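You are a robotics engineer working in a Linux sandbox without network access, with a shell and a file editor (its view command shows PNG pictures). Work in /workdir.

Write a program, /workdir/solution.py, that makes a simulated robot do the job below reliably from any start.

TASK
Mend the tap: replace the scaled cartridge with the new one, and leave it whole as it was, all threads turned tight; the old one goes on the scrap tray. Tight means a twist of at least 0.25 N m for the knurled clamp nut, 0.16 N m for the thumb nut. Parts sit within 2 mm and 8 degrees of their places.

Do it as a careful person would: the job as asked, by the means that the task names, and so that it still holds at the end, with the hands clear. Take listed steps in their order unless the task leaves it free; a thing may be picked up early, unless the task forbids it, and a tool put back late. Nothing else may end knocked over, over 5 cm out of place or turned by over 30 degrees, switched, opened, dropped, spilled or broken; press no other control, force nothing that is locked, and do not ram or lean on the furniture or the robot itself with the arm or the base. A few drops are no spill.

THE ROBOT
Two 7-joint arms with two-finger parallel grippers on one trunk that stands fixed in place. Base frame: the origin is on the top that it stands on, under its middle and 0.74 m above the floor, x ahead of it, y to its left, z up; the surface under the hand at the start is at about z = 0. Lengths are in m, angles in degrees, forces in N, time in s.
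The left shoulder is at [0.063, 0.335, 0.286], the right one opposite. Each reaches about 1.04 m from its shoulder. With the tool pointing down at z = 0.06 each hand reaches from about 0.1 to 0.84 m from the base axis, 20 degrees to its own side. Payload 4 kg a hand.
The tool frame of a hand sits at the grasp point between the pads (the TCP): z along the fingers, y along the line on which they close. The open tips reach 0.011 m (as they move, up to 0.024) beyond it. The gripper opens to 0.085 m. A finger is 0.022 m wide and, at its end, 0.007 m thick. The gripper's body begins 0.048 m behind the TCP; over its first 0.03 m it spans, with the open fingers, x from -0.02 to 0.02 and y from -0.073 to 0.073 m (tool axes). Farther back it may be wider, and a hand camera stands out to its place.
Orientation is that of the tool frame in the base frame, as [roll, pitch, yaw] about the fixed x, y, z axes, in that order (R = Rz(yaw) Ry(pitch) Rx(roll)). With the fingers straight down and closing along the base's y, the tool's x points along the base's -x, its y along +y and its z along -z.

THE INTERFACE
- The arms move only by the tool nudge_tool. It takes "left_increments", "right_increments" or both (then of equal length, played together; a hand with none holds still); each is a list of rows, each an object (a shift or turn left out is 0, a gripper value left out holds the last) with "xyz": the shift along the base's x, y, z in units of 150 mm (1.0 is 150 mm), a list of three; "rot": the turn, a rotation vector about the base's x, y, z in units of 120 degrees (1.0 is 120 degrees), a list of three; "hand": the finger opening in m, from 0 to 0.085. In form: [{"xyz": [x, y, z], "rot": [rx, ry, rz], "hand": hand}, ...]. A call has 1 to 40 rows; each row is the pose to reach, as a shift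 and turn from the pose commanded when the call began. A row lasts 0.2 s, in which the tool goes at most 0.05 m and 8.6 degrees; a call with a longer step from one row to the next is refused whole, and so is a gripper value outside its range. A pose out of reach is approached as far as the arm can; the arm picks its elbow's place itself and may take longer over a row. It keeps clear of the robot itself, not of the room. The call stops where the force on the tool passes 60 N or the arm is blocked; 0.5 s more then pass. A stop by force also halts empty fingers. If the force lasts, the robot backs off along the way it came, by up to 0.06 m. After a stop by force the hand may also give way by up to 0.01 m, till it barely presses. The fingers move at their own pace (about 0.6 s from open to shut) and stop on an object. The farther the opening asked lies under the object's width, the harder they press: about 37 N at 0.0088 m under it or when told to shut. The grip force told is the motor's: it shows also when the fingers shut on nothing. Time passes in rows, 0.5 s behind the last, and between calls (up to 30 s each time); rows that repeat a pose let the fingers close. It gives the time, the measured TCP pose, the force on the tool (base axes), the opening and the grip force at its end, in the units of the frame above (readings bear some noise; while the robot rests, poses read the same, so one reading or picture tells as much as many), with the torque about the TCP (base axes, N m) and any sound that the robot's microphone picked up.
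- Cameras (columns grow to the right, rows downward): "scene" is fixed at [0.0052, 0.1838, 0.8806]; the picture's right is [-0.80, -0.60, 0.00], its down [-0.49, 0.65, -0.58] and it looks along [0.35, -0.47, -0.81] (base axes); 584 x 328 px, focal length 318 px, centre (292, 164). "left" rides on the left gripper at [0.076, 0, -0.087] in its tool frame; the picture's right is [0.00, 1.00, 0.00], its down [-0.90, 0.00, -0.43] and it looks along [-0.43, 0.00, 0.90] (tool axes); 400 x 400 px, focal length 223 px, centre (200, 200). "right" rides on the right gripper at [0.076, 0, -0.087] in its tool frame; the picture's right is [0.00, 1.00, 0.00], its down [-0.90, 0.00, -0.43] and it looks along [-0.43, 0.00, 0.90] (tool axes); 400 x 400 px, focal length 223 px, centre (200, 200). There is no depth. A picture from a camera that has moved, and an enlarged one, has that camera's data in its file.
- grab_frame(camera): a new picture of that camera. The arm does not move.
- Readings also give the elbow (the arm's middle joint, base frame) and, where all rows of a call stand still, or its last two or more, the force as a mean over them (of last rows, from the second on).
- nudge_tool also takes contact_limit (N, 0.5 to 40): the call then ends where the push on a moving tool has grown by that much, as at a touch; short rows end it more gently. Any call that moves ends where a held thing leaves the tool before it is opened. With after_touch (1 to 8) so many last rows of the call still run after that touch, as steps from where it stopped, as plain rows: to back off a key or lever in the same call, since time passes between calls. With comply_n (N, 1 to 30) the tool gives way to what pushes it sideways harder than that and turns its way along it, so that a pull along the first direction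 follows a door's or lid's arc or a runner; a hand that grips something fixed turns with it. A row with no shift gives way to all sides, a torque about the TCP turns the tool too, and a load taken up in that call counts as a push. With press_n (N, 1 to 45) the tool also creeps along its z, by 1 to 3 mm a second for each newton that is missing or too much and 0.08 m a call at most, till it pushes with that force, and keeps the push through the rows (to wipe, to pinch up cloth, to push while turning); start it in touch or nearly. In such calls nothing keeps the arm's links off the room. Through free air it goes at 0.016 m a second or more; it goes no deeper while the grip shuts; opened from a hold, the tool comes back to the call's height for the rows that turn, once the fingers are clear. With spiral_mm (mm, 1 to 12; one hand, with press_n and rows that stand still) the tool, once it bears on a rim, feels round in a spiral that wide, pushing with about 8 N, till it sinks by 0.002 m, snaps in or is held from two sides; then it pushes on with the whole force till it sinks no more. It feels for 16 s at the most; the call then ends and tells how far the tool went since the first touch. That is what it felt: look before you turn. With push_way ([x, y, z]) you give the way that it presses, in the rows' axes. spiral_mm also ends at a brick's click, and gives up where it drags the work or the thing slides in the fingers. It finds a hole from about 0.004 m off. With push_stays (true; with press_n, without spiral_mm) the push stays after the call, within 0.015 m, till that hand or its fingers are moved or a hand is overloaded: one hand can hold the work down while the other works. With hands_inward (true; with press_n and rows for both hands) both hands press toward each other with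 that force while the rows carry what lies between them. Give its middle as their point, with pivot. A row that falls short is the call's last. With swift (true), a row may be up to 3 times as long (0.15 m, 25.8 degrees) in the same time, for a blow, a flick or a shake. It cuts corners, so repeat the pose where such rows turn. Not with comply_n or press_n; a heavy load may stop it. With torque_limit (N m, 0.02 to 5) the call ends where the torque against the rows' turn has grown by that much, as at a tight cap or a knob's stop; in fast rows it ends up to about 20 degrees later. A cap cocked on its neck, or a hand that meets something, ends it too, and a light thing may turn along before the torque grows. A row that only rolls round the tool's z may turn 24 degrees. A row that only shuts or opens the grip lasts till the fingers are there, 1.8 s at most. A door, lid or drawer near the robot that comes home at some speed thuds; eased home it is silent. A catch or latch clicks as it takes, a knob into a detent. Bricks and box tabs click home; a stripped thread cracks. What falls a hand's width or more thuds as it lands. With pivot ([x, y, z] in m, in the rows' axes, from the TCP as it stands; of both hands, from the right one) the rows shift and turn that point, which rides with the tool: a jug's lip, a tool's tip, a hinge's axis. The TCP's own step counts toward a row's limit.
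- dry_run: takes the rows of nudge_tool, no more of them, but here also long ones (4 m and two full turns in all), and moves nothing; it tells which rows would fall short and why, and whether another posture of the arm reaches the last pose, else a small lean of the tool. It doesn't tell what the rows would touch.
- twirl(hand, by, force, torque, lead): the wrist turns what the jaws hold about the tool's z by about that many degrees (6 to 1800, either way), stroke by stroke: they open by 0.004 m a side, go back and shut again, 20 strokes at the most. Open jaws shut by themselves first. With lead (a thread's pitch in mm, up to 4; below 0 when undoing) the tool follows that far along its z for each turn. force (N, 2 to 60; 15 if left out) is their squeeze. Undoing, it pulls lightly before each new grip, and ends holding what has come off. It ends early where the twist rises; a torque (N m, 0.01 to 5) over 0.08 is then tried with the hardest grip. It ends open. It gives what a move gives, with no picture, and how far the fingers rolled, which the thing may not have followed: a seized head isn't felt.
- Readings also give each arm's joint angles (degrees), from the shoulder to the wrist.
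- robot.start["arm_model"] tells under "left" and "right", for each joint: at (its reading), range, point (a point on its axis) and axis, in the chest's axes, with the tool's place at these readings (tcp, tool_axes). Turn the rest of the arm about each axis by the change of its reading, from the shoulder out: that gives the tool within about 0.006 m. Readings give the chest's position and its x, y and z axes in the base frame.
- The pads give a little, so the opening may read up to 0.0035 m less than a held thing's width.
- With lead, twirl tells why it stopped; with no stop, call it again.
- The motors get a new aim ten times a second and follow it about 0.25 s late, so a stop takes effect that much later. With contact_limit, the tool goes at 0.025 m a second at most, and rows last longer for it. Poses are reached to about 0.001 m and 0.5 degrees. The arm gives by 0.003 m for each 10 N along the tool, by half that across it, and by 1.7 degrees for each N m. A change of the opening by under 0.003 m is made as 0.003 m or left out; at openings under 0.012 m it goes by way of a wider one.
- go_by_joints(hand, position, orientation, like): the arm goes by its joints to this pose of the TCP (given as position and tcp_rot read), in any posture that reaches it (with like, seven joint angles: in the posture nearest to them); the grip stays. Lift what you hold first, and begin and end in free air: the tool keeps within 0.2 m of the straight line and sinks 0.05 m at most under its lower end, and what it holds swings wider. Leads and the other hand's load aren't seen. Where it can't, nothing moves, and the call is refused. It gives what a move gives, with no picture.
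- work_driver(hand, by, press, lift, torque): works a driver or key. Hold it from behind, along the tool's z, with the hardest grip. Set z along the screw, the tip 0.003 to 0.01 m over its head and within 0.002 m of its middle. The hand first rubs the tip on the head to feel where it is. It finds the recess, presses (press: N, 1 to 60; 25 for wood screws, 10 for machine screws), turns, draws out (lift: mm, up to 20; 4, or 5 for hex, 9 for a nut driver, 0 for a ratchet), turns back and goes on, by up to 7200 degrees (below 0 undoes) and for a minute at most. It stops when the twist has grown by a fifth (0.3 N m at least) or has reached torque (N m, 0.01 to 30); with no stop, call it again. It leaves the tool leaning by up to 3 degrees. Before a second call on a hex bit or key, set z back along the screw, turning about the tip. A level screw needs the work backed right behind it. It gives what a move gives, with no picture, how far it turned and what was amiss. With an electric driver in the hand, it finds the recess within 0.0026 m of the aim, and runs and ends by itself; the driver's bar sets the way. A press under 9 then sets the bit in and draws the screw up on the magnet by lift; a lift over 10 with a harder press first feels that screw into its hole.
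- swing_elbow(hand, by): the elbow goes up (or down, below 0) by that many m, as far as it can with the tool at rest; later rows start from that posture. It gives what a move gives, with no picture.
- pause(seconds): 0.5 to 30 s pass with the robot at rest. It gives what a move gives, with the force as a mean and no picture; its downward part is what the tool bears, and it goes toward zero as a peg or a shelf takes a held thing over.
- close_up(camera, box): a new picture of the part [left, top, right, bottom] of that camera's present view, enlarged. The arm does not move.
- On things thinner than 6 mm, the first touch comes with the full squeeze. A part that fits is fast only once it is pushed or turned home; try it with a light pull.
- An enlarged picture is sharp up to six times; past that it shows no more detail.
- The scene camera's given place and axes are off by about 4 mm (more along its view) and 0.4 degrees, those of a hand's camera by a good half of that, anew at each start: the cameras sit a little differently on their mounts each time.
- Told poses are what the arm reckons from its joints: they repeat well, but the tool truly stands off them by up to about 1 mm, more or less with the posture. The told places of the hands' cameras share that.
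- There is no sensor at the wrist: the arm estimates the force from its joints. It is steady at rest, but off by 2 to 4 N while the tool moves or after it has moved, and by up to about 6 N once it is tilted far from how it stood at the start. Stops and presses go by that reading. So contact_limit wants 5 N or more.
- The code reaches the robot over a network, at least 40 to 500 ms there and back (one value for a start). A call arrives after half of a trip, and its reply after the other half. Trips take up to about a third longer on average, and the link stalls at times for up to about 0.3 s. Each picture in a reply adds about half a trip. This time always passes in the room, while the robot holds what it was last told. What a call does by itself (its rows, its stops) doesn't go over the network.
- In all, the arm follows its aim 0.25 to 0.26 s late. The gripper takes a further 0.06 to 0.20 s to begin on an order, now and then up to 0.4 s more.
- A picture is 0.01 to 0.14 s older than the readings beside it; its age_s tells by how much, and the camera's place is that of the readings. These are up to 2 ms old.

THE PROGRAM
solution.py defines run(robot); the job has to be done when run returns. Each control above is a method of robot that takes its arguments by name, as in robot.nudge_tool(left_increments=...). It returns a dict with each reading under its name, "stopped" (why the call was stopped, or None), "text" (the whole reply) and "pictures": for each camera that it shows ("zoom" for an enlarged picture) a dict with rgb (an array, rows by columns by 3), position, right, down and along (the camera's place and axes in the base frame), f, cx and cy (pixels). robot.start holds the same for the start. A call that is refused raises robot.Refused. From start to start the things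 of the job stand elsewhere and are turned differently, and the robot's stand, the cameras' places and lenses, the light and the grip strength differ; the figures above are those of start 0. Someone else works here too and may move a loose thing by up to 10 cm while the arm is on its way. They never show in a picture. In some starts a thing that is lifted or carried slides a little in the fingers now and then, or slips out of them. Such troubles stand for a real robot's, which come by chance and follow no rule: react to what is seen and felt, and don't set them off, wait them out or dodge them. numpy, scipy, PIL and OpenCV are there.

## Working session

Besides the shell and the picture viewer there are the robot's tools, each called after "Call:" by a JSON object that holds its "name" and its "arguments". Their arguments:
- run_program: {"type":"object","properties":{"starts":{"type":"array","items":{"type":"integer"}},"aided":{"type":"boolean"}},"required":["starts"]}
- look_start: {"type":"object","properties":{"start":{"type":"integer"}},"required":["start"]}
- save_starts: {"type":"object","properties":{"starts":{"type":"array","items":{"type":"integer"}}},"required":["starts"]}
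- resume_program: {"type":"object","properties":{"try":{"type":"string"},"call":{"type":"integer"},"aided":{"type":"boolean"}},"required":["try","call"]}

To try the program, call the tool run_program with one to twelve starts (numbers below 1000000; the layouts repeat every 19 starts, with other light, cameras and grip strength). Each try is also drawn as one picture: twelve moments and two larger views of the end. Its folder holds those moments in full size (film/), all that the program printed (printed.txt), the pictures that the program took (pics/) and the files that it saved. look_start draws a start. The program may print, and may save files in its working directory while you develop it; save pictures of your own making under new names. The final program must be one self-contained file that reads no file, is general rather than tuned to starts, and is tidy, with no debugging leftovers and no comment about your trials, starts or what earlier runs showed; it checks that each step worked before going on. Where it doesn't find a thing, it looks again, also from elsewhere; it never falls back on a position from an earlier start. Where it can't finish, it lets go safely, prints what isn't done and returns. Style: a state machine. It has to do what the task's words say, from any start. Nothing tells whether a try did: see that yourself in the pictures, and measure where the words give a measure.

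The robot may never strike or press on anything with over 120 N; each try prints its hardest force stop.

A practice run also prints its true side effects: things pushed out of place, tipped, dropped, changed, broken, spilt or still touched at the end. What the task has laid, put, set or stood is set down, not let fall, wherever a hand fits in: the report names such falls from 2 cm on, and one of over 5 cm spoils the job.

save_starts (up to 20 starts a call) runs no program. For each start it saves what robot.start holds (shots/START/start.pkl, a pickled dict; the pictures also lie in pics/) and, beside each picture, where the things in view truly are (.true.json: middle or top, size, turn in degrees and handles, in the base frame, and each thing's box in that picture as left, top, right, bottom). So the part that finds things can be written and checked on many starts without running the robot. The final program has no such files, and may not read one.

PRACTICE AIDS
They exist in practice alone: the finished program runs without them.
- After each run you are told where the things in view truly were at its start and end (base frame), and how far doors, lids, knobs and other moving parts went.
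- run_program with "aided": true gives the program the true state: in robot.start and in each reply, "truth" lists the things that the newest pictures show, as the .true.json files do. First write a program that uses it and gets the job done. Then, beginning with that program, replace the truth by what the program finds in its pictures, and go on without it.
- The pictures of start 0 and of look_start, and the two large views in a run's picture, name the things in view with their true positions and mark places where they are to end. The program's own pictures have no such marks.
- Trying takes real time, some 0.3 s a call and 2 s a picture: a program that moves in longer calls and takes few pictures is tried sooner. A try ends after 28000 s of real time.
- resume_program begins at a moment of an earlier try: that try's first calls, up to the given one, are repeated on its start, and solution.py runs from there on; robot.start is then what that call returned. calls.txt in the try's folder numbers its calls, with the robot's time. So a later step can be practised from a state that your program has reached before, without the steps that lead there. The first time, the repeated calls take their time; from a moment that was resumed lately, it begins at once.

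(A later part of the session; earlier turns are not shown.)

```bash
cd /workdir && cat src/00_head.py src/30_arm.py
```

```text
"""Replace the cartridge of a mixer tap with a two-armed robot.

The arm farther from the tap does the work; the nearer one holds the tap's board
down while push fits are pulled. Parts are located by fitting their outlines to
pictures of the hand camera, which is first calibrated on the lever's two dots.
Lengths are in m, angles in degrees, poses are 4 x 4 matrices in the base frame.
"""
from collections import Counter
from contextlib import suppress
from dataclasses import dataclass, field, replace
from functools import partial
from itertools import chain, islice, product

import cv2
import numpy as np
from scipy import ndimage
from scipy.optimize import least_squares
from scipy.spatial import KDTree
from scipy.spatial.transform import Rotation

MM = 0.001
UP = np.array([0.0, 0.0, 1.0])


class Trouble(Exception):
    """A step did not work, but may be tried again."""


# ---------------------------------------------------------------- geometry

def wrap(angle):
    return (angle + 180.0) % 360.0 - 180.0


def heading(angle):
    return np.array([np.cos(np.radians(angle)), np.sin(np.radians(angle)), 0.0])


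def bearing(vector):
    return float(np.degrees(np.arctan2(vector[1], vector[0])))


def norm(vectors):
    return np.linalg.norm(vectors, axis=-1)


def unit(vectors):
    return vectors / np.maximum(norm(vectors), 1e-12)[..., None]


def pose(position=(0, 0, 0), turn=(0, 0, 0)):
    """The pose with this position and this rotation vector."""
    matrix = np.eye(4)
    matrix[:3, :3] = Rotation.from_rotvec(np.array(turn, float), degrees=True).as_matrix()
    matrix[:3, 3] = position
    return matrix


def inverse(frame):
    return np.linalg.inv(frame)


def apply(frame, points):
    return np.asarray(points) @ frame[:3, :3].T + frame[:3, 3]


def shifted(frame, offset):
    moved = frame.copy()
    moved[:3, 3] += offset
    return moved


def at_height(frame, z):
    return shifted(frame, UP * (z - frame[2, 3]))


def turn_of(frame):
    return Rotation.from_matrix(frame[:3, :3]).as_rotvec(degrees=True)


def lean_of(frame):
    """Angle between the frame's z and the vertical."""
    return float(np.degrees(np.arccos(np.clip(frame[2, 2], -1, 1))))


def on_its_side(frame):
    return 45 < lean_of(frame) < 135


def yaw_of(frame):
    """The turn about the vertical that is left when the lean is taken out."""
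    return bearing([frame[0, 0] + frame[1, 1], frame[1, 0] - frame[0, 1]])


def distance(frame, other):
    """How far two poses are apart, a degree counting as a millimetre."""
    return max(norm((frame - other)[:3, 3]), norm(turn_of(frame @ inverse(other))) * MM)


FLIP = pose(turn=(180, 0, 0))


def tool_pose(position, azimuth, tilt=0.0):
    """Fingers down, the camera toward azimuth; a tilt swings the tips toward the camera's side."""
    return pose(position, UP * azimuth) @ FLIP @ pose(turn=(0, tilt, 0))


# ---------------------------------------------------------------- the arms

OPEN = 0.085
TOUCH = 7.0  # N
EASY_POSTURE = [0, 15, 0, 80, 0, 85, 0]


def azimuth_of(tool):
    return yaw_of(tool @ FLIP)


class Arm:
    """One arm with its gripper and its camera."""

    def __init__(self, robot, name):
        start, model = robot.start, robot.start["arm_model"][name]
        self.robot, self.name = robot, name
        self.shoulder = np.add(start["chest position"], model["point"][1])
        self.hand_length = norm(np.subtract(model["tcp"], model["point"][5]))
        self.roll_sign = np.sign(np.dot(model["axis"][6], model["tool_axes"][2]))
        self.read(start)
        self.whole_picture = start["pictures"][name]
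        self.mount = inverse(self.tool) @ camera_pose(self.whole_picture)
        self.correction = np.eye(4)
        self.least_opening = None  # set while something is held

    def read(self, reply):
        position, angles, self.opening, force, self.joints, elbow = (
            reply[f"{self.name}_{key}"]
            for key in ("position", "tcp_rot", "opening", "contact_force", "joint angles", "elbow"))
        self.tool = pose(position, Rotation.from_euler("xyz", angles, degrees=True).as_rotvec(degrees=True))
        self.force = np.array(force)
        by_joints = bearing(self.wrist(self.tool) - elbow) - self.roll_sign * self.joints[6]
        self.azimuth = by_joints + wrap(azimuth_of(self.tool) - by_joints)

    def call(self, control, **arguments):
        """Use a control of the robot; gives why it stopped early, if it did."""
        reply = getattr(self.robot, control)(**arguments)
        self.read(reply)
        stopped = reply["stopped"] or ""
        if self.least_opening and self.opening < self.least_opening:
            self.least_opening = None
            raise Trouble("it slipped out of the fingers")
        return stopped

    # ---- reach

    def wrist(self, tool):
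        return tool[:3, 3] - self.hand_length * tool[:3, 2]

    def bearing_to(self, point):
        return bearing(point - self.shoulder)

    def roll(self, tool):
        return wrap(azimuth_of(tool) - self.bearing_to(self.wrist(tool)))

    def span(self, tool):
        """The wrist's level distance from the shoulder, and the least and the most that it may be."""
        offset = self.wrist(tool) - self.shoulder
        least = np.interp(offset[2], (0, 0.15, 0.25, 0.4), (0.27, 0.24, 0.32, 0.37))
        return norm(offset[:2]), least, np.sqrt(max(0.705 ** 2 - offset[2] ** 2, least ** 2))

    def suits(self, tool):
        """A quick test of whether the arm can take this pose."""
        span, least, most = self.span(tool)
        return least < span < most and abs(self.roll(tool)) < 155 and abs(self.bearing_to(self.wrist(tool))) < 115

    def drawn_in(self, tool):
        """The pose, shifted toward or away from the shoulder as far as the arm's reach demands."""
        span, least, most = self.span(tool)
        return shifted(tool, heading(self.bearing_to(self.wrist(tool))) * (np.clip(span, least, most + 5 * MM) - span))

    def ways(self, *goals):
        """The straight way through these poses, and one that first goes out in front, clear of the robot itself."""
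        out = np.array([0.38, (self.tool[1, 3] + goals[0][1, 3]) / 2, 0.3])
        detour = [self.drawn_in(shifted(tool, out - tool[:3, 3])) for tool in (self.tool, goals[0])]
        return [self.route(way, 0.035) for way in (goals, [*detour, *goals])]

    def can_go(self, poses):
        with suppress(self.robot.Refused):
            return "fall short" not in self.robot.dry_run(**self.rows(poses[:-1:len(poses) // 20 + 1] + poses[-1:]))["text"]
        return False

    def reaches(self, *goals):
        return any(self.can_go(way) for way in self.ways(*goals))

    # ---- moving

    def route(self, goals, step=0.045, turn=8.0):
        """Poses in even steps through the goals, turning the way that the wrist allows."""
        def coordinates(tool, azimuth):
            return np.r_[tool[:3, 3], azimuth, turn_of(inverse(tool_pose((0, 0, 0), azimuth)) @ tool)]

        poses, last = [], coordinates(self.tool, self.azimuth)
        for goal in goals:
            change = wrap(azimuth_of(goal) - last[3])
            azimuth = last[3] + change if abs(change) < 20 else self.bearing_to(self.wrist(goal)) + self.roll(goal)
            way = coordinates(goal, azimuth) - last
            count = int(max(norm(way[:3]) / step, norm(way[3:]) / turn)) + 1
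            for here in last + way * np.arange(1, count + 1)[:, None] / count:
                poses.append(tool_pose(here[:3], here[3]) @ pose(turn=here[4:]))
            last = last + way
        return poses

    def rows(self, poses, opening=None):
        rows, turn = [], np.zeros(3)
        for goal in poses:
            shortest = turn_of(goal @ inverse(self.tool))
            turn = min(shortest, shortest - 360 * unit(shortest), key=lambda option, last=turn: norm(option - last))
            rows.append({"xyz": ((goal - self.tool)[:3, 3] / 0.15).tolist(), "rot": (turn / 120).tolist()})
        if opening is not None:
            rows[0]["hand"] = float(min(opening, OPEN))
        return {f"{self.name}_increments": rows}

    def follow(self, poses, opening=None, **options):
        size = len(poses) if len(poses) <= 32 else 21
        for first in range(0, len(poses), size):
            if first and self.miss(poses[first - 1]) > 0.5 * MM:
                if self.miss(poses[first - 1]) > 0.02:
                    return "it fell short"
                poses[first:first + 1] = self.route([poses[first]])
            stopped = self.call("nudge_tool", **self.rows(poses[first:first + size], opening), **options)
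            if stopped:
                return stopped
        return ""

    def miss(self, goal):
        return distance(goal, self.tool)

    def move(self, *goals, opening=None, step=0.045, within=3 * MM):
        """Go through free air, and make sure of having arrived."""
        step = min(step, 0.028) if self.least_opening else step
        stopped = self.follow(self.route(goals, step), opening)
        for _ in range(2):
            if not stopped and within < self.miss(goals[-1]) < 0.03:
                stopped = self.follow(self.route(goals[-1:], step))
        if stopped or self.miss(goals[-1]) > max(within, 4 * MM):
            raise Trouble(f"the {self.name} hand did not arrive. {stopped}")

    def rise(self, height, step=0.045):
        self.move(shifted(self.tool, UP * height), step=step, within=0.02)

    def tangled(self):
        """Whether the shoulder or the wrist has turned over."""
        base, shoulder, upper_arm, _, forearm, wrist, _ = self.joints
        return abs(base) > 145 or shoulder < -10 or max(abs(upper_arm), abs(forearm)) > 115 or wrist < 0

    def untangle(self):
        """Rise, stretch the wrist and bring the arm back into an easy posture, if it has left it."""
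        if self.tangled():
            self.follow(self.route([at_height(self.tool, max(self.tool[2, 3], 0.22)), self.drawn_in(at_height(self.tool, 0.4))], 0.028))
        if self.tangled() and self.tool[2, 3] > 0.25:
            ahead = np.clip(self.bearing_to(self.tool[:3, 3]), -40, 40)
            down = tool_pose(self.shoulder * (1, 1, 0) + 0.38 * heading(ahead) + UP * 0.4, ahead)
            level = tool_pose(self.wrist(down), ahead, 75) @ pose(UP * self.hand_length, UP * 90)
            for tool, like in ((level, self.joints), (level, EASY_POSTURE), (down, EASY_POSTURE)):
                angles = Rotation.from_matrix(tool[:3, :3]).as_euler("xyz", degrees=True)
                with suppress(self.robot.Refused):
                    self.call("go_by_joints", hand=self.name, position=tool[:3, 3].tolist(), orientation=angles.tolist(), like=list(like))

    def feel(self, goal, limit=TOUCH, step=2 * MM):
        """Creep toward a pose; tells whether something was touched on the way."""
        return bool(self.follow(self.route([goal], step), contact_limit=limit))

    def twist(self, angle, step, limit, pitch=0.0):
        """Turn about the vertical, following a thread; tells whether the torque grew to the limit."""
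        angles = np.linspace(0, angle, round(abs(angle) / step) + 1)[1:]
        poses = [shifted(turned_by(self.tool, UP * each), UP * each / 360 * pitch * MM) for each in angles]
        return bool(self.follow(poses, torque_limit=limit))

    def press(self, force, rows=5, **options):
        return self.follow([self.tool] * rows, press_n=force, push_way=[0, 0, -1], **options)

    def set_fingers(self, opening):
        self.least_opening = None
        self.follow([self.tool], opening)

    # ---- looking

    def viewpoint(self, target, tool, distance=0.18, slant=25.0):
        """The tool pose, shifted so that the camera sees a point at this angle off the tool's z."""
        angle = np.radians(slant)
        return shifted(tool, target - apply(tool, self.mount[:3, 3] + distance * np.array([-np.sin(angle), 0, np.cos(angle)])))

    def look(self, target=None, size=None):
        """The camera's whole view, or an enlarged one that is so wide at a point."""
        if target is None:
            picture = self.robot.grab_frame(camera=self.name)["pictures"][self.name]
        else:
            whole = self.whole_picture
            extent = np.array(np.shape(whole["rgb"])[1::-1])
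            local = apply(inverse(self.tool @ self.mount @ self.correction), target)
            scale = whole["f"] / max(local[2], 0.02)
            half = int(np.clip(size * scale / 2, extent.min() / 12, extent.min() / 2))
            middle = np.clip(local[:2] * scale + (whole["cx"], whole["cy"]), half, extent - half).astype(int)
            box = np.r_[middle - half, middle + half].tolist()
            picture = self.robot.close_up(camera=self.name, box=box)["pictures"]["zoom"]
        return View(picture, self.correction, self.tool, self.opening)
```

```bash
cd /workdir && cat src/50_skills.py
```

```text
# ---------------------------------------------------------------- seeing and handling

SEEN, FOUND, SURE = 0.24, 0.32, 0.42  # scores of fits: to confirm a place, to find a lost part, to look no further
MARGINS = (0.012, 0.005, 0.001)
SQUEEZES = np.array([(4, 12), (1, 12), (1, 6), (-1, 6), (-3, 6)]) * MM  # margin round the hand, spare opening
ROLLS = sorted(range(-140, 141, 20), key=abs)
LEAST_TILT, MOST_TILT = -40, 66  # of a hand whose tips are at the table
MOST_TRIALS = 10  # of poses that are checked for reach before one is chosen
PAD = 0.008  # from the finger tips to the middle of the grip


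def pinch(part, point, azimuth, tilt, lowest=0.0):
    """The tool pose with the middle of the grip at a point, or so far over it that the tips stay above a height."""
    tool = tool_pose(point, azimuth, tilt)
    tool = at_height(tool, max(point[2], lowest + PAD * abs(tool[2, 2]) + 0.011 * abs(tool[2, 0])))
    return tool @ pose(UP * (PAD - tip_reach(part.width)))


def upright_tilt(grip):
    """The tool's tilt at which a held part is upright."""
    return bearing([-grip[2, 2], grip[0, 2]])


def squared(part, grip):
    """A part's pose in the tool frame after the flat pads have closed on it."""
    pitched = pose(turn=(0, -upright_tilt(grip), 0)) @ FLIP
    spin = yaw_of(inverse(pitched) @ grip)
    return shifted(pitched @ pose(turn=UP * (180 * round(spin / 180) if part is LEVER else spin)), grip[:3, 3] * (1, 0, 1))


def resting_tilt(part, grip):
    """The most upright way in which the hand can lay a held part down: its index in part.leans, and the tool's tilt."""
    senses = [np.sign(grip[1, 1])] if part is LEVER else [1, -1]
    options = [(index, wrap(upright_tilt(grip) + sense * lean)) for index, lean in enumerate(part.leans) for sense in senses]
    index, tilt = min(options, key=lambda option: abs(option[1] - np.clip(option[1], LEAST_TILT - 6, MOST_TILT + 6)))
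    return index, float(np.clip(tilt, LEAST_TILT, MOST_TILT))


def lift_to_clear(part, place, tool):
    """How far the hand has to rise for its tips to be well above a part."""
    return part.levels(place).max() + 0.018 - apply(tool, hand_points(part.width, 0))[:, 2].min()


def gap_between(hold, tool):
    """How close the working hand comes to the helping one."""
    return KDTree(apply(hold, hand_points(OPEN, 0))).query(apply(tool, hand_points(0.06, 0)))[0].min()


def backed_off(tool):
    return shifted(tool, UP * 0.08 + 0.06 * heading(azimuth_of(tool)))


def first(options):
    return next(iter(options), None)


def varied(tools, apart):
    """These poses without those that are close to an earlier one."""
    kept = []
    for tool in tools:
        if all(distance(tool, other) > apart for other in kept):
            kept.append(tool)
            yield tool


class Fitter:
    """The robot's skills: looking for things, and taking them from one place to another."""

    def __init__(self, robot):
        self.arm, self.helper = sorted((Arm(robot, name) for name in ("left", "right")), key=lambda arm: abs(arm.tool[1, 3]))
        self.bench = Bench()
        self.bench.fixtures.update({arm.name: (ARM_BASE_SHAPE, pose(arm.shoulder * (1, 1, 0))) for arm in (self.arm, self.helper)})
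        self.held, self.grip = None, None  # the part in the fingers and its pose in the tool frame
        self.steadying = False

    # ---- getting about

    def way_to(self, goal, opening, arm):
        """Poses that lead to a goal over whatever is in the way, or None if the arm cannot go there."""
        points = hand_points(max(arm.opening, opening or 0), 0.014)
        if self.held and arm is self.arm:
            load = apply(self.grip, self.held.shape.points[::6])
            points = np.vstack([points] + [load + (x, y, 0.014) for x, y in product((-0.012, 0.012), repeat=2)])

        def blocked(tool):
            placed = apply(arm.drawn_in(tool), points)
            return placed[:, 2].min() < 0 or self.bench.blocks(placed, ("left", "right")).any()

        def lifted(way):
            heights = []
            for tool in way:
                while tool[2, 3] < 0.4 and blocked(tool):
                    tool = shifted(tool, UP * 0.015)
                heights.append(tool[2, 3])
            lifts = np.array(heights) - [tool[2, 3] for tool in way]
            heights = np.maximum(heights, ndimage.maximum_filter1d(np.where(lifts > 0, heights, 0), 3))
            return [arm.drawn_in(at_height(tool, height)) for tool, height in zip(way, heights)] + [goal]

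        return first(filter(arm.can_go, (lifted([arm.tool, *way]) for way in arm.ways(goal))))

    def travel(self, goal, opening=None, within=3 * MM, arm=None):
        arm = arm or self.arm
        way = self.way_to(goal, opening, arm)
        if way is None:
            raise Trouble(f"the {arm.name} arm finds no way")
        arm.move(*way, opening=opening, within=within)

    def rest(self, arm):
        side = np.sign(arm.shoulder[1])
        goal = tool_pose((0.11, side * 0.7, 0.3), side * 20)
        aside = np.array([0.42, side * 0.48, 0.34])
        if arm.miss(goal) > 0.02:
            roll = np.clip(arm.azimuth - arm.bearing_to(aside), -130, 130)
            self.travel(tool_pose(aside, arm.bearing_to(aside) + roll), within=0.02, arm=arm)
            self.travel(goal, OPEN, within=0.02, arm=arm)

    def upright_tools(self, point, rolls=ROLLS, tilts=(0, 20, 40, -20)):
        return [tool_pose(point, self.arm.bearing_to(point) + roll, tilt) for tilt in tilts for roll in rolls]

    def go_look(self, target, tools, slants=(25,), distances=(0.18, 0.22, 0.27, 0.33), opening=None):
        """Bring the camera before a point, with the tool turned like the first of these poses that will do."""
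        if not self.held:
            self.arm.untangle()
        clearance = UP * (0.045 if self.held else 0.02)
        goals = (self.arm.viewpoint(target, *how) for how in product(tools, distances, slants))
        goals = (goal for goal in goals if self.arm.suits(goal) and self.bench.has_room(shifted(goal, -clearance), OPEN, 0.01))
        way = first(filter(None, (self.way_to(goal, opening, self.arm) for goal in islice(varied(goals, 0.035), MOST_TRIALS))))
        if way:
            self.arm.move(*way, opening=opening)
        return bool(way)

    # ---- looking

    def survey(self, ahead=0.36):
        """Whole pictures of the table from three places."""
        views = []
        for across in np.sign(self.arm.shoulder[1]) * np.array([0.22, 0.03, -0.16]):
            self.travel(self.arm.drawn_in(tool_pose((ahead, across, 0.37), 0)), None if self.held else OPEN, within=0.02)
            views.append(self.arm.look())
        return views

    def two_views(self, target, size):
        """Enlarged pictures of a point from both sides, as far as the arm gets there."""
        sides = sorted(((70, 40, 100, 10), (-70, -40, -100, -10)), key=lambda rolls: -rolls[0] * self.arm.roll(self.arm.tool))
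        return [self.arm.look(target, size) for rolls in sides
                if self.go_look(target, self.upright_tools(target, rolls), (25, 45, 0), opening=OPEN)]

    def find_tray(self, name, shape, views, around, reach):
        frames = [frame for tile in grid(reach - 0.1, 0.2) for frame in yawed(pose(around * (1, 1, 0) + tile), range(0, 180, 12))]
        score, frame = hunt(views, shape, frames, grid(0.11, 9 * MM), 6 * MM, 12)[0]
        if score > 0.2:
            self.bench.fixtures[name] = shape, frame
        return score > 0.2

    def check_scrap_tray(self, tools):
        spot = self.bench.fixtures["scrap tray"][1][:3, 3]
        self.go_look(spot, tools + self.upright_tools(spot), (0,), (0.25, 0.3, 0.35))
        if not self.find_tray("scrap tray", SCRAP_TRAY_SHAPE, [self.arm.look()], spot, 0.1):
            self.bench.charted = False
            raise Trouble("the scrap tray is not where it was")

    def check_tap(self):
        """Locate the tap's board and then its top from where the hand is; tells how many of the two were seen."""
        bench = self.bench
        score, board = hunt([self.arm.look()], BOARD_SHAPE, yawed(bench.tap, (-8, -4, 0, 4, 8)), grid(0.02, 4 * MM), 3 * MM, 4, 3)[0]
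        if score < SEEN:
            return 0
        bench.tap = board
        score, tap = fit([self.arm.look(bench.top(), 0.085)], bench.top_shape(), [board], grid(5 * MM, MM), SLIDE)
        if score < 0.2:
            return 1
        bench.tap = tap
        return 2

    def locate_tap(self, tools, slants=(25,), opening=None):
        """Locate the tap from close by, and look for it anew if it has been moved."""
        for enough in (2, 1):
            top = self.bench.top()
            if self.go_look(top, tools + self.upright_tools(top), slants, opening=opening) and self.check_tap() >= enough:
                return
            frames = yawed(self.bench.tap, range(-60, 61, 6))
            self.bench.tap = hunt(self.survey(), BOARD_SHAPE, frames, grid(0.15, 7.5 * MM), 5 * MM, 6)[0][1]
        raise Trouble("the tap is not where it was")

    def check_grip(self):
        """See how the held part sits between the fingers."""
        part, tool = self.held, self.arm.tool
        place = tool @ self.grip
        view = self.arm.look(apply(place, UP * part.height / 2), max(0.065, 1.5 * part.height, 1.7 * part.width))
        forward, sideways, along = tool[:3, :3].T
        across = unit(np.cross(part.middle(place) - view.eye, sideways))
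        settling = shifts(sideways) + (turns(place[:3, 2]) if part.keyed else [])
        unmoved = fit([view], part.shape, [place], grid(1.5 * MM, 0.5 * MM, across, sideways), shifts(across) + settling, 0.4 * MM)
        pivot = tool @ pose(UP * (tip_reach(part.width) - PAD))
        frames = [pivot @ pose(turn=(0, pitch, 0)) @ inverse(pivot) @ unmoved[1] for pitch in range(-30, 31, 5)]
        slid = fit([view], part.shape, frames, grid(0.014, MM, forward, along), shifts(forward, along) + turns(sideways) + settling)
        score, place = best_first([unmoved, slid])[0]
        if score > SEEN:
            self.grip = inverse(tool) @ place

    def check_place(self, part, tools, slants=(25,)):
        """Tells whether a part still lies about where it should, and notes just where."""
        place = self.bench.places[part]
        middle = part.middle(place)
        self.go_look(middle, tools + self.upright_tools(middle), slants, opening=part.opening)
        view = self.arm.look(middle, 0.13 if part is LEVER else 0.085)
        score, place = fit([view], part.shape, yawed(place, range(-8, 9, 4)), grid(0.012, MM))
        if score > SEEN:
            self.bench.places[part] = place
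        return score > SEEN

    def measure(self, part):
        """(score, pose) of a part on top of the tap, seen from two sides."""
        seat = self.bench.seat(part)
        below = sum((other.shape.moved(pose(UP * other.seat)) for other in self.bench.stack if other is not part), BODY_SHAPE)
        seated = replace(part, shape=part.shape + Shape(solids=below.moved(pose(-UP * part.seat)).solids))
        views = self.two_views(apply(seat, UP * (0.6 * part.height + 0.005)), 0.095)
        frames = [shifted(seat, UP * raised) for raised in np.arange(0, 0.03, 1.5 * MM)]
        straight = fit(views, seated.shape, frames, grid(5 * MM, MM), FREE if part.keyed else FREE[:5])
        if straight[0] > FOUND:
            return straight
        offsets = np.vstack([grid(0.036, 4 * MM) + UP * raised for raised in np.arange(0, 0.032, 4 * MM)])
        toppled = scan(views, part.shape, part.lies(seat[:3, 3], 20, range(10, 180, 20)), offsets, 2 * MM, 3)
        return best_first([straight] + [fit_leaning(views, seated, frame) for _, frame in [straight, *toppled]])[0]

    def examine(self, part, middle):
        """(score, pose) of a part that lies anyhow near a point, seen from two sides."""
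        views = self.two_views(middle, 0.15 if part is LEVER else 0.11)
        spot = self.bench.floor(middle)
        score, place = fit_fallen(views, part, spot, self.bench.floor(spot + grid(0.024, 3 * MM)) - spot)
        return score * min(1, 0.75 * len(views)), place

    def look_round(self, part, around):
        """(score, pose) of whatever looks like a part within 0.12 m of a point, the likeliest first."""
        if not self.go_look(around, self.upright_tools(around), (10, 35), (0.3, 0.36, 0.42), OPEN):
            return
        view = self.arm.look(around, 0.38 if part is LEVER else 0.3)
        if part is LEVER:  # any straight edge looks like its handle
            view.ignored = self.bench.explained(view)
        spots = self.bench.open_spots(around, 0.12, view.eye)
        offsets = np.vstack([around, spots[view.shows(spots)]]) - around
        for score, place in distinct(hunt([view], part.shape, part.lies(around, 10), offsets, 2.5 * MM, 10, 16), 0.03)[:2]:
            if score > 0.18:
                score, place = self.examine(part, part.middle(place))
                if not self.bench.fills(part.middle(place)):
                    yield score, place

    # ---- choosing grasps and places

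    def grasps(self, part, place, tilts):
        """Tool poses that grip a part across its width, however it lies."""
        lean = lean_of(place)
        point = apply(place, HANDLE_END if part is LEVER and lean > 90 else part.grip + UP * PAD)
        lowest = max(self.bench.floor(point)[2] + 1.5 * MM, apply(place, part.grip)[2] if lean < 45 else 0)
        if part is LEVER or 15 < lean < 165:
            azimuths = bearing(place[:, 0 if part is LEVER else 2]) + np.array([180, 0])
        else:
            azimuths = self.arm.bearing_to(point) + np.array(ROLLS)
        tools = [pinch(part, point, azimuth, tilt, lowest) for tilt in tilts for azimuth in azimuths]
        if part is LEVER:
            tools = tools[::2] + tools[1::2]  # first those whose camera looks at the hub
        return [tool for tool in tools if self.arm.suits(tool)]

    def has_access(self, part, tool, margin, but=()):
        """Whether there is room for the hand to come down to this pose and open there."""
        way = (shifted(tool, UP * lift) for lift in (0, 0.025, 0.05))
        return all(self.arm.suits(each) and self.bench.has_room(each, part.opening, margin, (part, *but)) for each in way)

    def reachable(self, tools, most=MOST_TRIALS):
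        return (tool for tool in islice(varied(tools, 4 * MM), most) if self.arm.reaches(shifted(tool, UP * 0.05), tool))

    def accessible(self, part, tools, but=(), margins=MARGINS):
        """Those of these poses at which the hand has room, the ones with ample room first."""
        return (tool for margin in margins for tool in tools if self.has_access(part, tool, margin, but))

    def first_usable(self, part, tools, but=(), margins=MARGINS):
        return first(self.reachable(self.accessible(part, tools, but, margins)))

    def laying(self, part, grip, spot, rolls=ROLLS):
        """Tool poses that lay a held part down over a spot, as upright as the grip allows."""
        tool = tool_pose(spot, 0, resting_tilt(part, grip)[1])
        tool = part.laid(tool @ grip, np.zeros(3)) @ inverse(grip)
        tool = shifted(tool, UP * max(0, 0.5 * MM - apply(tool, hand_points(part.width, 0))[:, 2].min()))
        return [pose(spot, UP * (self.arm.bearing_to(spot) + roll)) @ tool for roll in rolls]

    def scrap_pose(self, grip, ample=False):
        """A tool pose that lays the old cartridge into the scrap tray, with ample room or at all, or None."""
        offsets = np.array(sorted(grid(1, 1) * (1, 0.65, 0), key=norm)) * (0.014 if ample else 0.024)
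        spots = apply(self.bench.fixtures["scrap tray"][1], offsets + UP * TRAY_FLOOR)
        tools = [tool for spot in spots for tool in self.laying(OLD_CARTRIDGE, grip, spot, ROLLS[:11])]
        return self.first_usable(OLD_CARTRIDGE, tools, margins=MARGINS[:1] if ample else MARGINS)

    def mounting_pose(self, part, grip):
        """A tool pose that sets a part on the tap, or None."""
        seat = self.bench.seat(part, part.ride)
        tools = [frame @ inverse(grip) for frame in yawed(seat, [0] if part.keyed else range(0, 360, 20))]
        tools = sorted(tools, key=lambda tool: abs(self.arm.roll(tool) - 40)) if abs(upright_tilt(grip)) < 28 else []
        return self.first_usable(part, tools, ["tap"])

    def parking_spots(self):
        """Spots of bare table, first those with room round them and not far from the tap."""
        room = self.bench.elbow_room()
        span = norm((GROUND - self.arm.shoulder)[..., :2])
        cost = (norm(GROUND - self.bench.tap[:3, 3]) - 6 * np.minimum(room, 0.085)
                + 3 * np.maximum(np.abs(span - 0.45) - 0.13, 0) + 8 * np.maximum(0.2 - GROUND[..., 0], 0))
        cost[self.in_helpers_way(GROUND)] += 1
        cost[room < 0.025] = np.inf
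        for _ in range(120):
            if np.isfinite(cost.min()):
                spot = GROUND[np.unravel_index(cost.argmin(), cost.shape)]
                cost[norm(GROUND - spot) < 0.025] = np.inf
                yield spot

    def parking_poses(self, part, grip):
        """Tool poses that lay a part on bare table."""
        room = self.bench.elbow_room()
        hand, load = hand_points(part.opening, 0), apply(grip, part.shape.points)

        def room_at(points):
            return read_chart(room, points[points[:, 2] < 0.04]).min(initial=1)

        for spot in self.parking_spots():
            for tool in self.laying(part, grip, spot):
                if room_at(apply(tool, load)) > 0.012 and room_at(apply(tool, hand)) > 0 and self.has_access(part, tool, MARGINS[0]):
                    yield tool

    def tight_grasps(self, part, place):
        """(the part as the fingers take it, tool pose) for a part that is hemmed in: as usual, by its ends or by its hub."""
        tilts = (0, 15, -15, 30, -30, 45)
        middle = apply(place, UP * part.height / 2)
        lowest = max(self.bench.floor(middle)[2], part.levels(place).min()) + 3 * MM
        ways = [(part, self.grasps(part, place, tilts))]
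        if on_its_side(place) or part is LEVER:
            width, axis, sides = (part.height, 2, (90, -90)) if on_its_side(place) else (HUB_WIDTH, 0, (0, 180, 35, -35, 145, -145))
            taken = replace(part, width=width)
            ways.append((taken, [pinch(taken, middle, bearing(place[:, axis]) + side, tilt, lowest) for tilt, side in product(tilts, sides)]))
        for (margin, spare), (taken, tools) in product(SQUEEZES, ways):
            taken = replace(taken, spare=spare)
            yield from ((taken, tool) for tool in self.reachable(self.accessible(taken, tools, [part], [margin])))

    def can_right(self, part, place):
        return first(self.accessible(part, self.righting_grasps(part, place), margins=MARGINS[:1])) is not None

    def righting_grasps(self, part, place):
        """Grasps of a fallen part after which it can be laid down more upright."""
        if part is LEVER:
            return [tool for tool in self.grasps(part, place, (60, 52, -36)) if tool[:3, 2] @ place[:3, 0] < 0]
        now = np.abs(np.array(part.leans) - lean_of(place)).argmin()
        return [tool for tool in self.grasps(part, place, (0, -15, 15, -30, 30, -37, -24, 45, 60, 53))
                if resting_tilt(part, inverse(tool) @ place)[0] < now]

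    def in_helpers_way(self, points):
        """Which points lie near the tap, on the side from which the other hand comes."""
        offsets = (points - self.bench.tap[:3, 3]) * (1, 1, 0)
        return (offsets @ self.bench.tap[:3, 1] * self.helpers_side() > 0.01) & (norm(offsets) < 0.25)

    def helpers_side(self):
        return np.sign((self.helper.shoulder - self.arm.shoulder) @ self.bench.tap[:3, 1])

    def holding_poses(self, grasps):
        """The other hand's poses for pressing the board down, with a finger on either side of the tap's body."""
        tap = self.bench.tap
        for margin, tilt, angle in product(MARGINS, (-38, -32), (60, 50, 70, 40, 80, 30, 90, 105, 120)):
            azimuth = yaw_of(tap) + self.helpers_side() * (180 - angle)
            hold = tool_pose(tap[:3, 3] + 0.022 * heading(azimuth) + UP * BOARD_TOP, azimuth, tilt) @ pose((-0.011, 0, -0.011))
            if (self.helper.suits(hold) and all(self.bench.has_room(each, OPEN, margin, ["tap"]) for each in (hold, backed_off(hold)))
                    and any(gap_between(hold, tool) > margin for tool in grasps)):
                yield hold

    # ---- gripping and letting go

    def reach_for(self, part, place, tool):
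        """Bring the open fingers down round a part."""
        self.travel(shifted(tool, UP * lift_to_clear(part, place, tool)), part.opening, within=0.6 * MM)
        if self.arm.feel(tool, step=4 * MM) and self.arm.miss(tool) > 3.5 * MM:
            raise Trouble("the fingers met something on their way down")

    def close_on(self, part):
        self.arm.set_fingers(0.0)
        if abs(self.arm.opening - part.width) > 4 * MM:
            raise Trouble("the fingers did not close on it")
        self.arm.least_opening = part.width - 6 * MM

    def comes_along(self):
        """Pull lightly on what the fingers grip; tells whether it follows."""
        before = self.arm.force[2]
        resisted = self.arm.feel(shifted(self.arm.tool, UP * 0.01), step=0.8 * MM)
        return not resisted and self.arm.force[2] > min(before, 0) - 8

    def now_holding(self, part, grip):
        self.held, self.grip = part, squared(part, grip)
        self.bench.places.pop(part, None)
        if part in self.bench.stack:
            self.bench.stack.remove(part)

    def let_go(self):
        """Open the fingers and lift them off the part."""
        part, arm = self.held, self.arm
        self.held = None
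        if on_its_side(arm.tool @ self.grip):
            arm.set_fingers(part.width + 4 * MM)
        arm.set_fingers(part.opening)
        arm.rise(lift_to_clear(part, arm.tool @ self.grip, arm.tool), step=0.015)

    def touch_down(self, tool):
        """Lower the held part till it meets the top that it should meet at this pose."""
        self.travel(shifted(tool, UP * 0.04))
        if self.arm.feel(shifted(tool, UP * 8 * MM), step=4 * MM):
            raise Trouble("it touched down too early")
        if not self.arm.feel(shifted(tool, -UP * 0.012), step=1.5 * MM):
            raise Trouble("it did not touch down")

    def leave_lying(self):
        place = self.arm.tool @ self.grip
        self.bench.places[self.held] = self.held.laid(place, self.bench.floor(self.held.middle(place)))
        self.let_go()

    def steady_tap(self):
        """Press the tap's board down with the other hand."""
        self.helper.untangle()
        holds = islice(self.holding_poses([self.arm.tool]), 2 * MOST_TRIALS)
        tool = first(hold for hold in holds if self.helper.reaches(backed_off(hold), hold))
        if tool is None:
            raise Trouble("the other hand cannot get at the board")
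        self.steadying = True
        self.travel(backed_off(tool), OPEN, arm=self.helper)
        with suppress(self.helper.robot.Refused):
            self.helper.call("swing_elbow", hand=self.helper.name, by=0.15)
        self.helper.move(shifted(tool, UP * 0.012), step=0.02)
        if not self.helper.feel(shifted(tool, -UP * 0.008)) or self.helper.miss(tool) > 7 * MM:
            raise Trouble("the other hand did not meet the board")
        self.helper.press(40, push_stays=True)

    def leave_tap(self):
        if self.steadying:
            self.steadying = False
            self.helper.move(shifted(self.helper.tool, UP * 0.012), backed_off(self.helper.tool), step=0.02, within=0.025)
            self.rest(self.helper)
```

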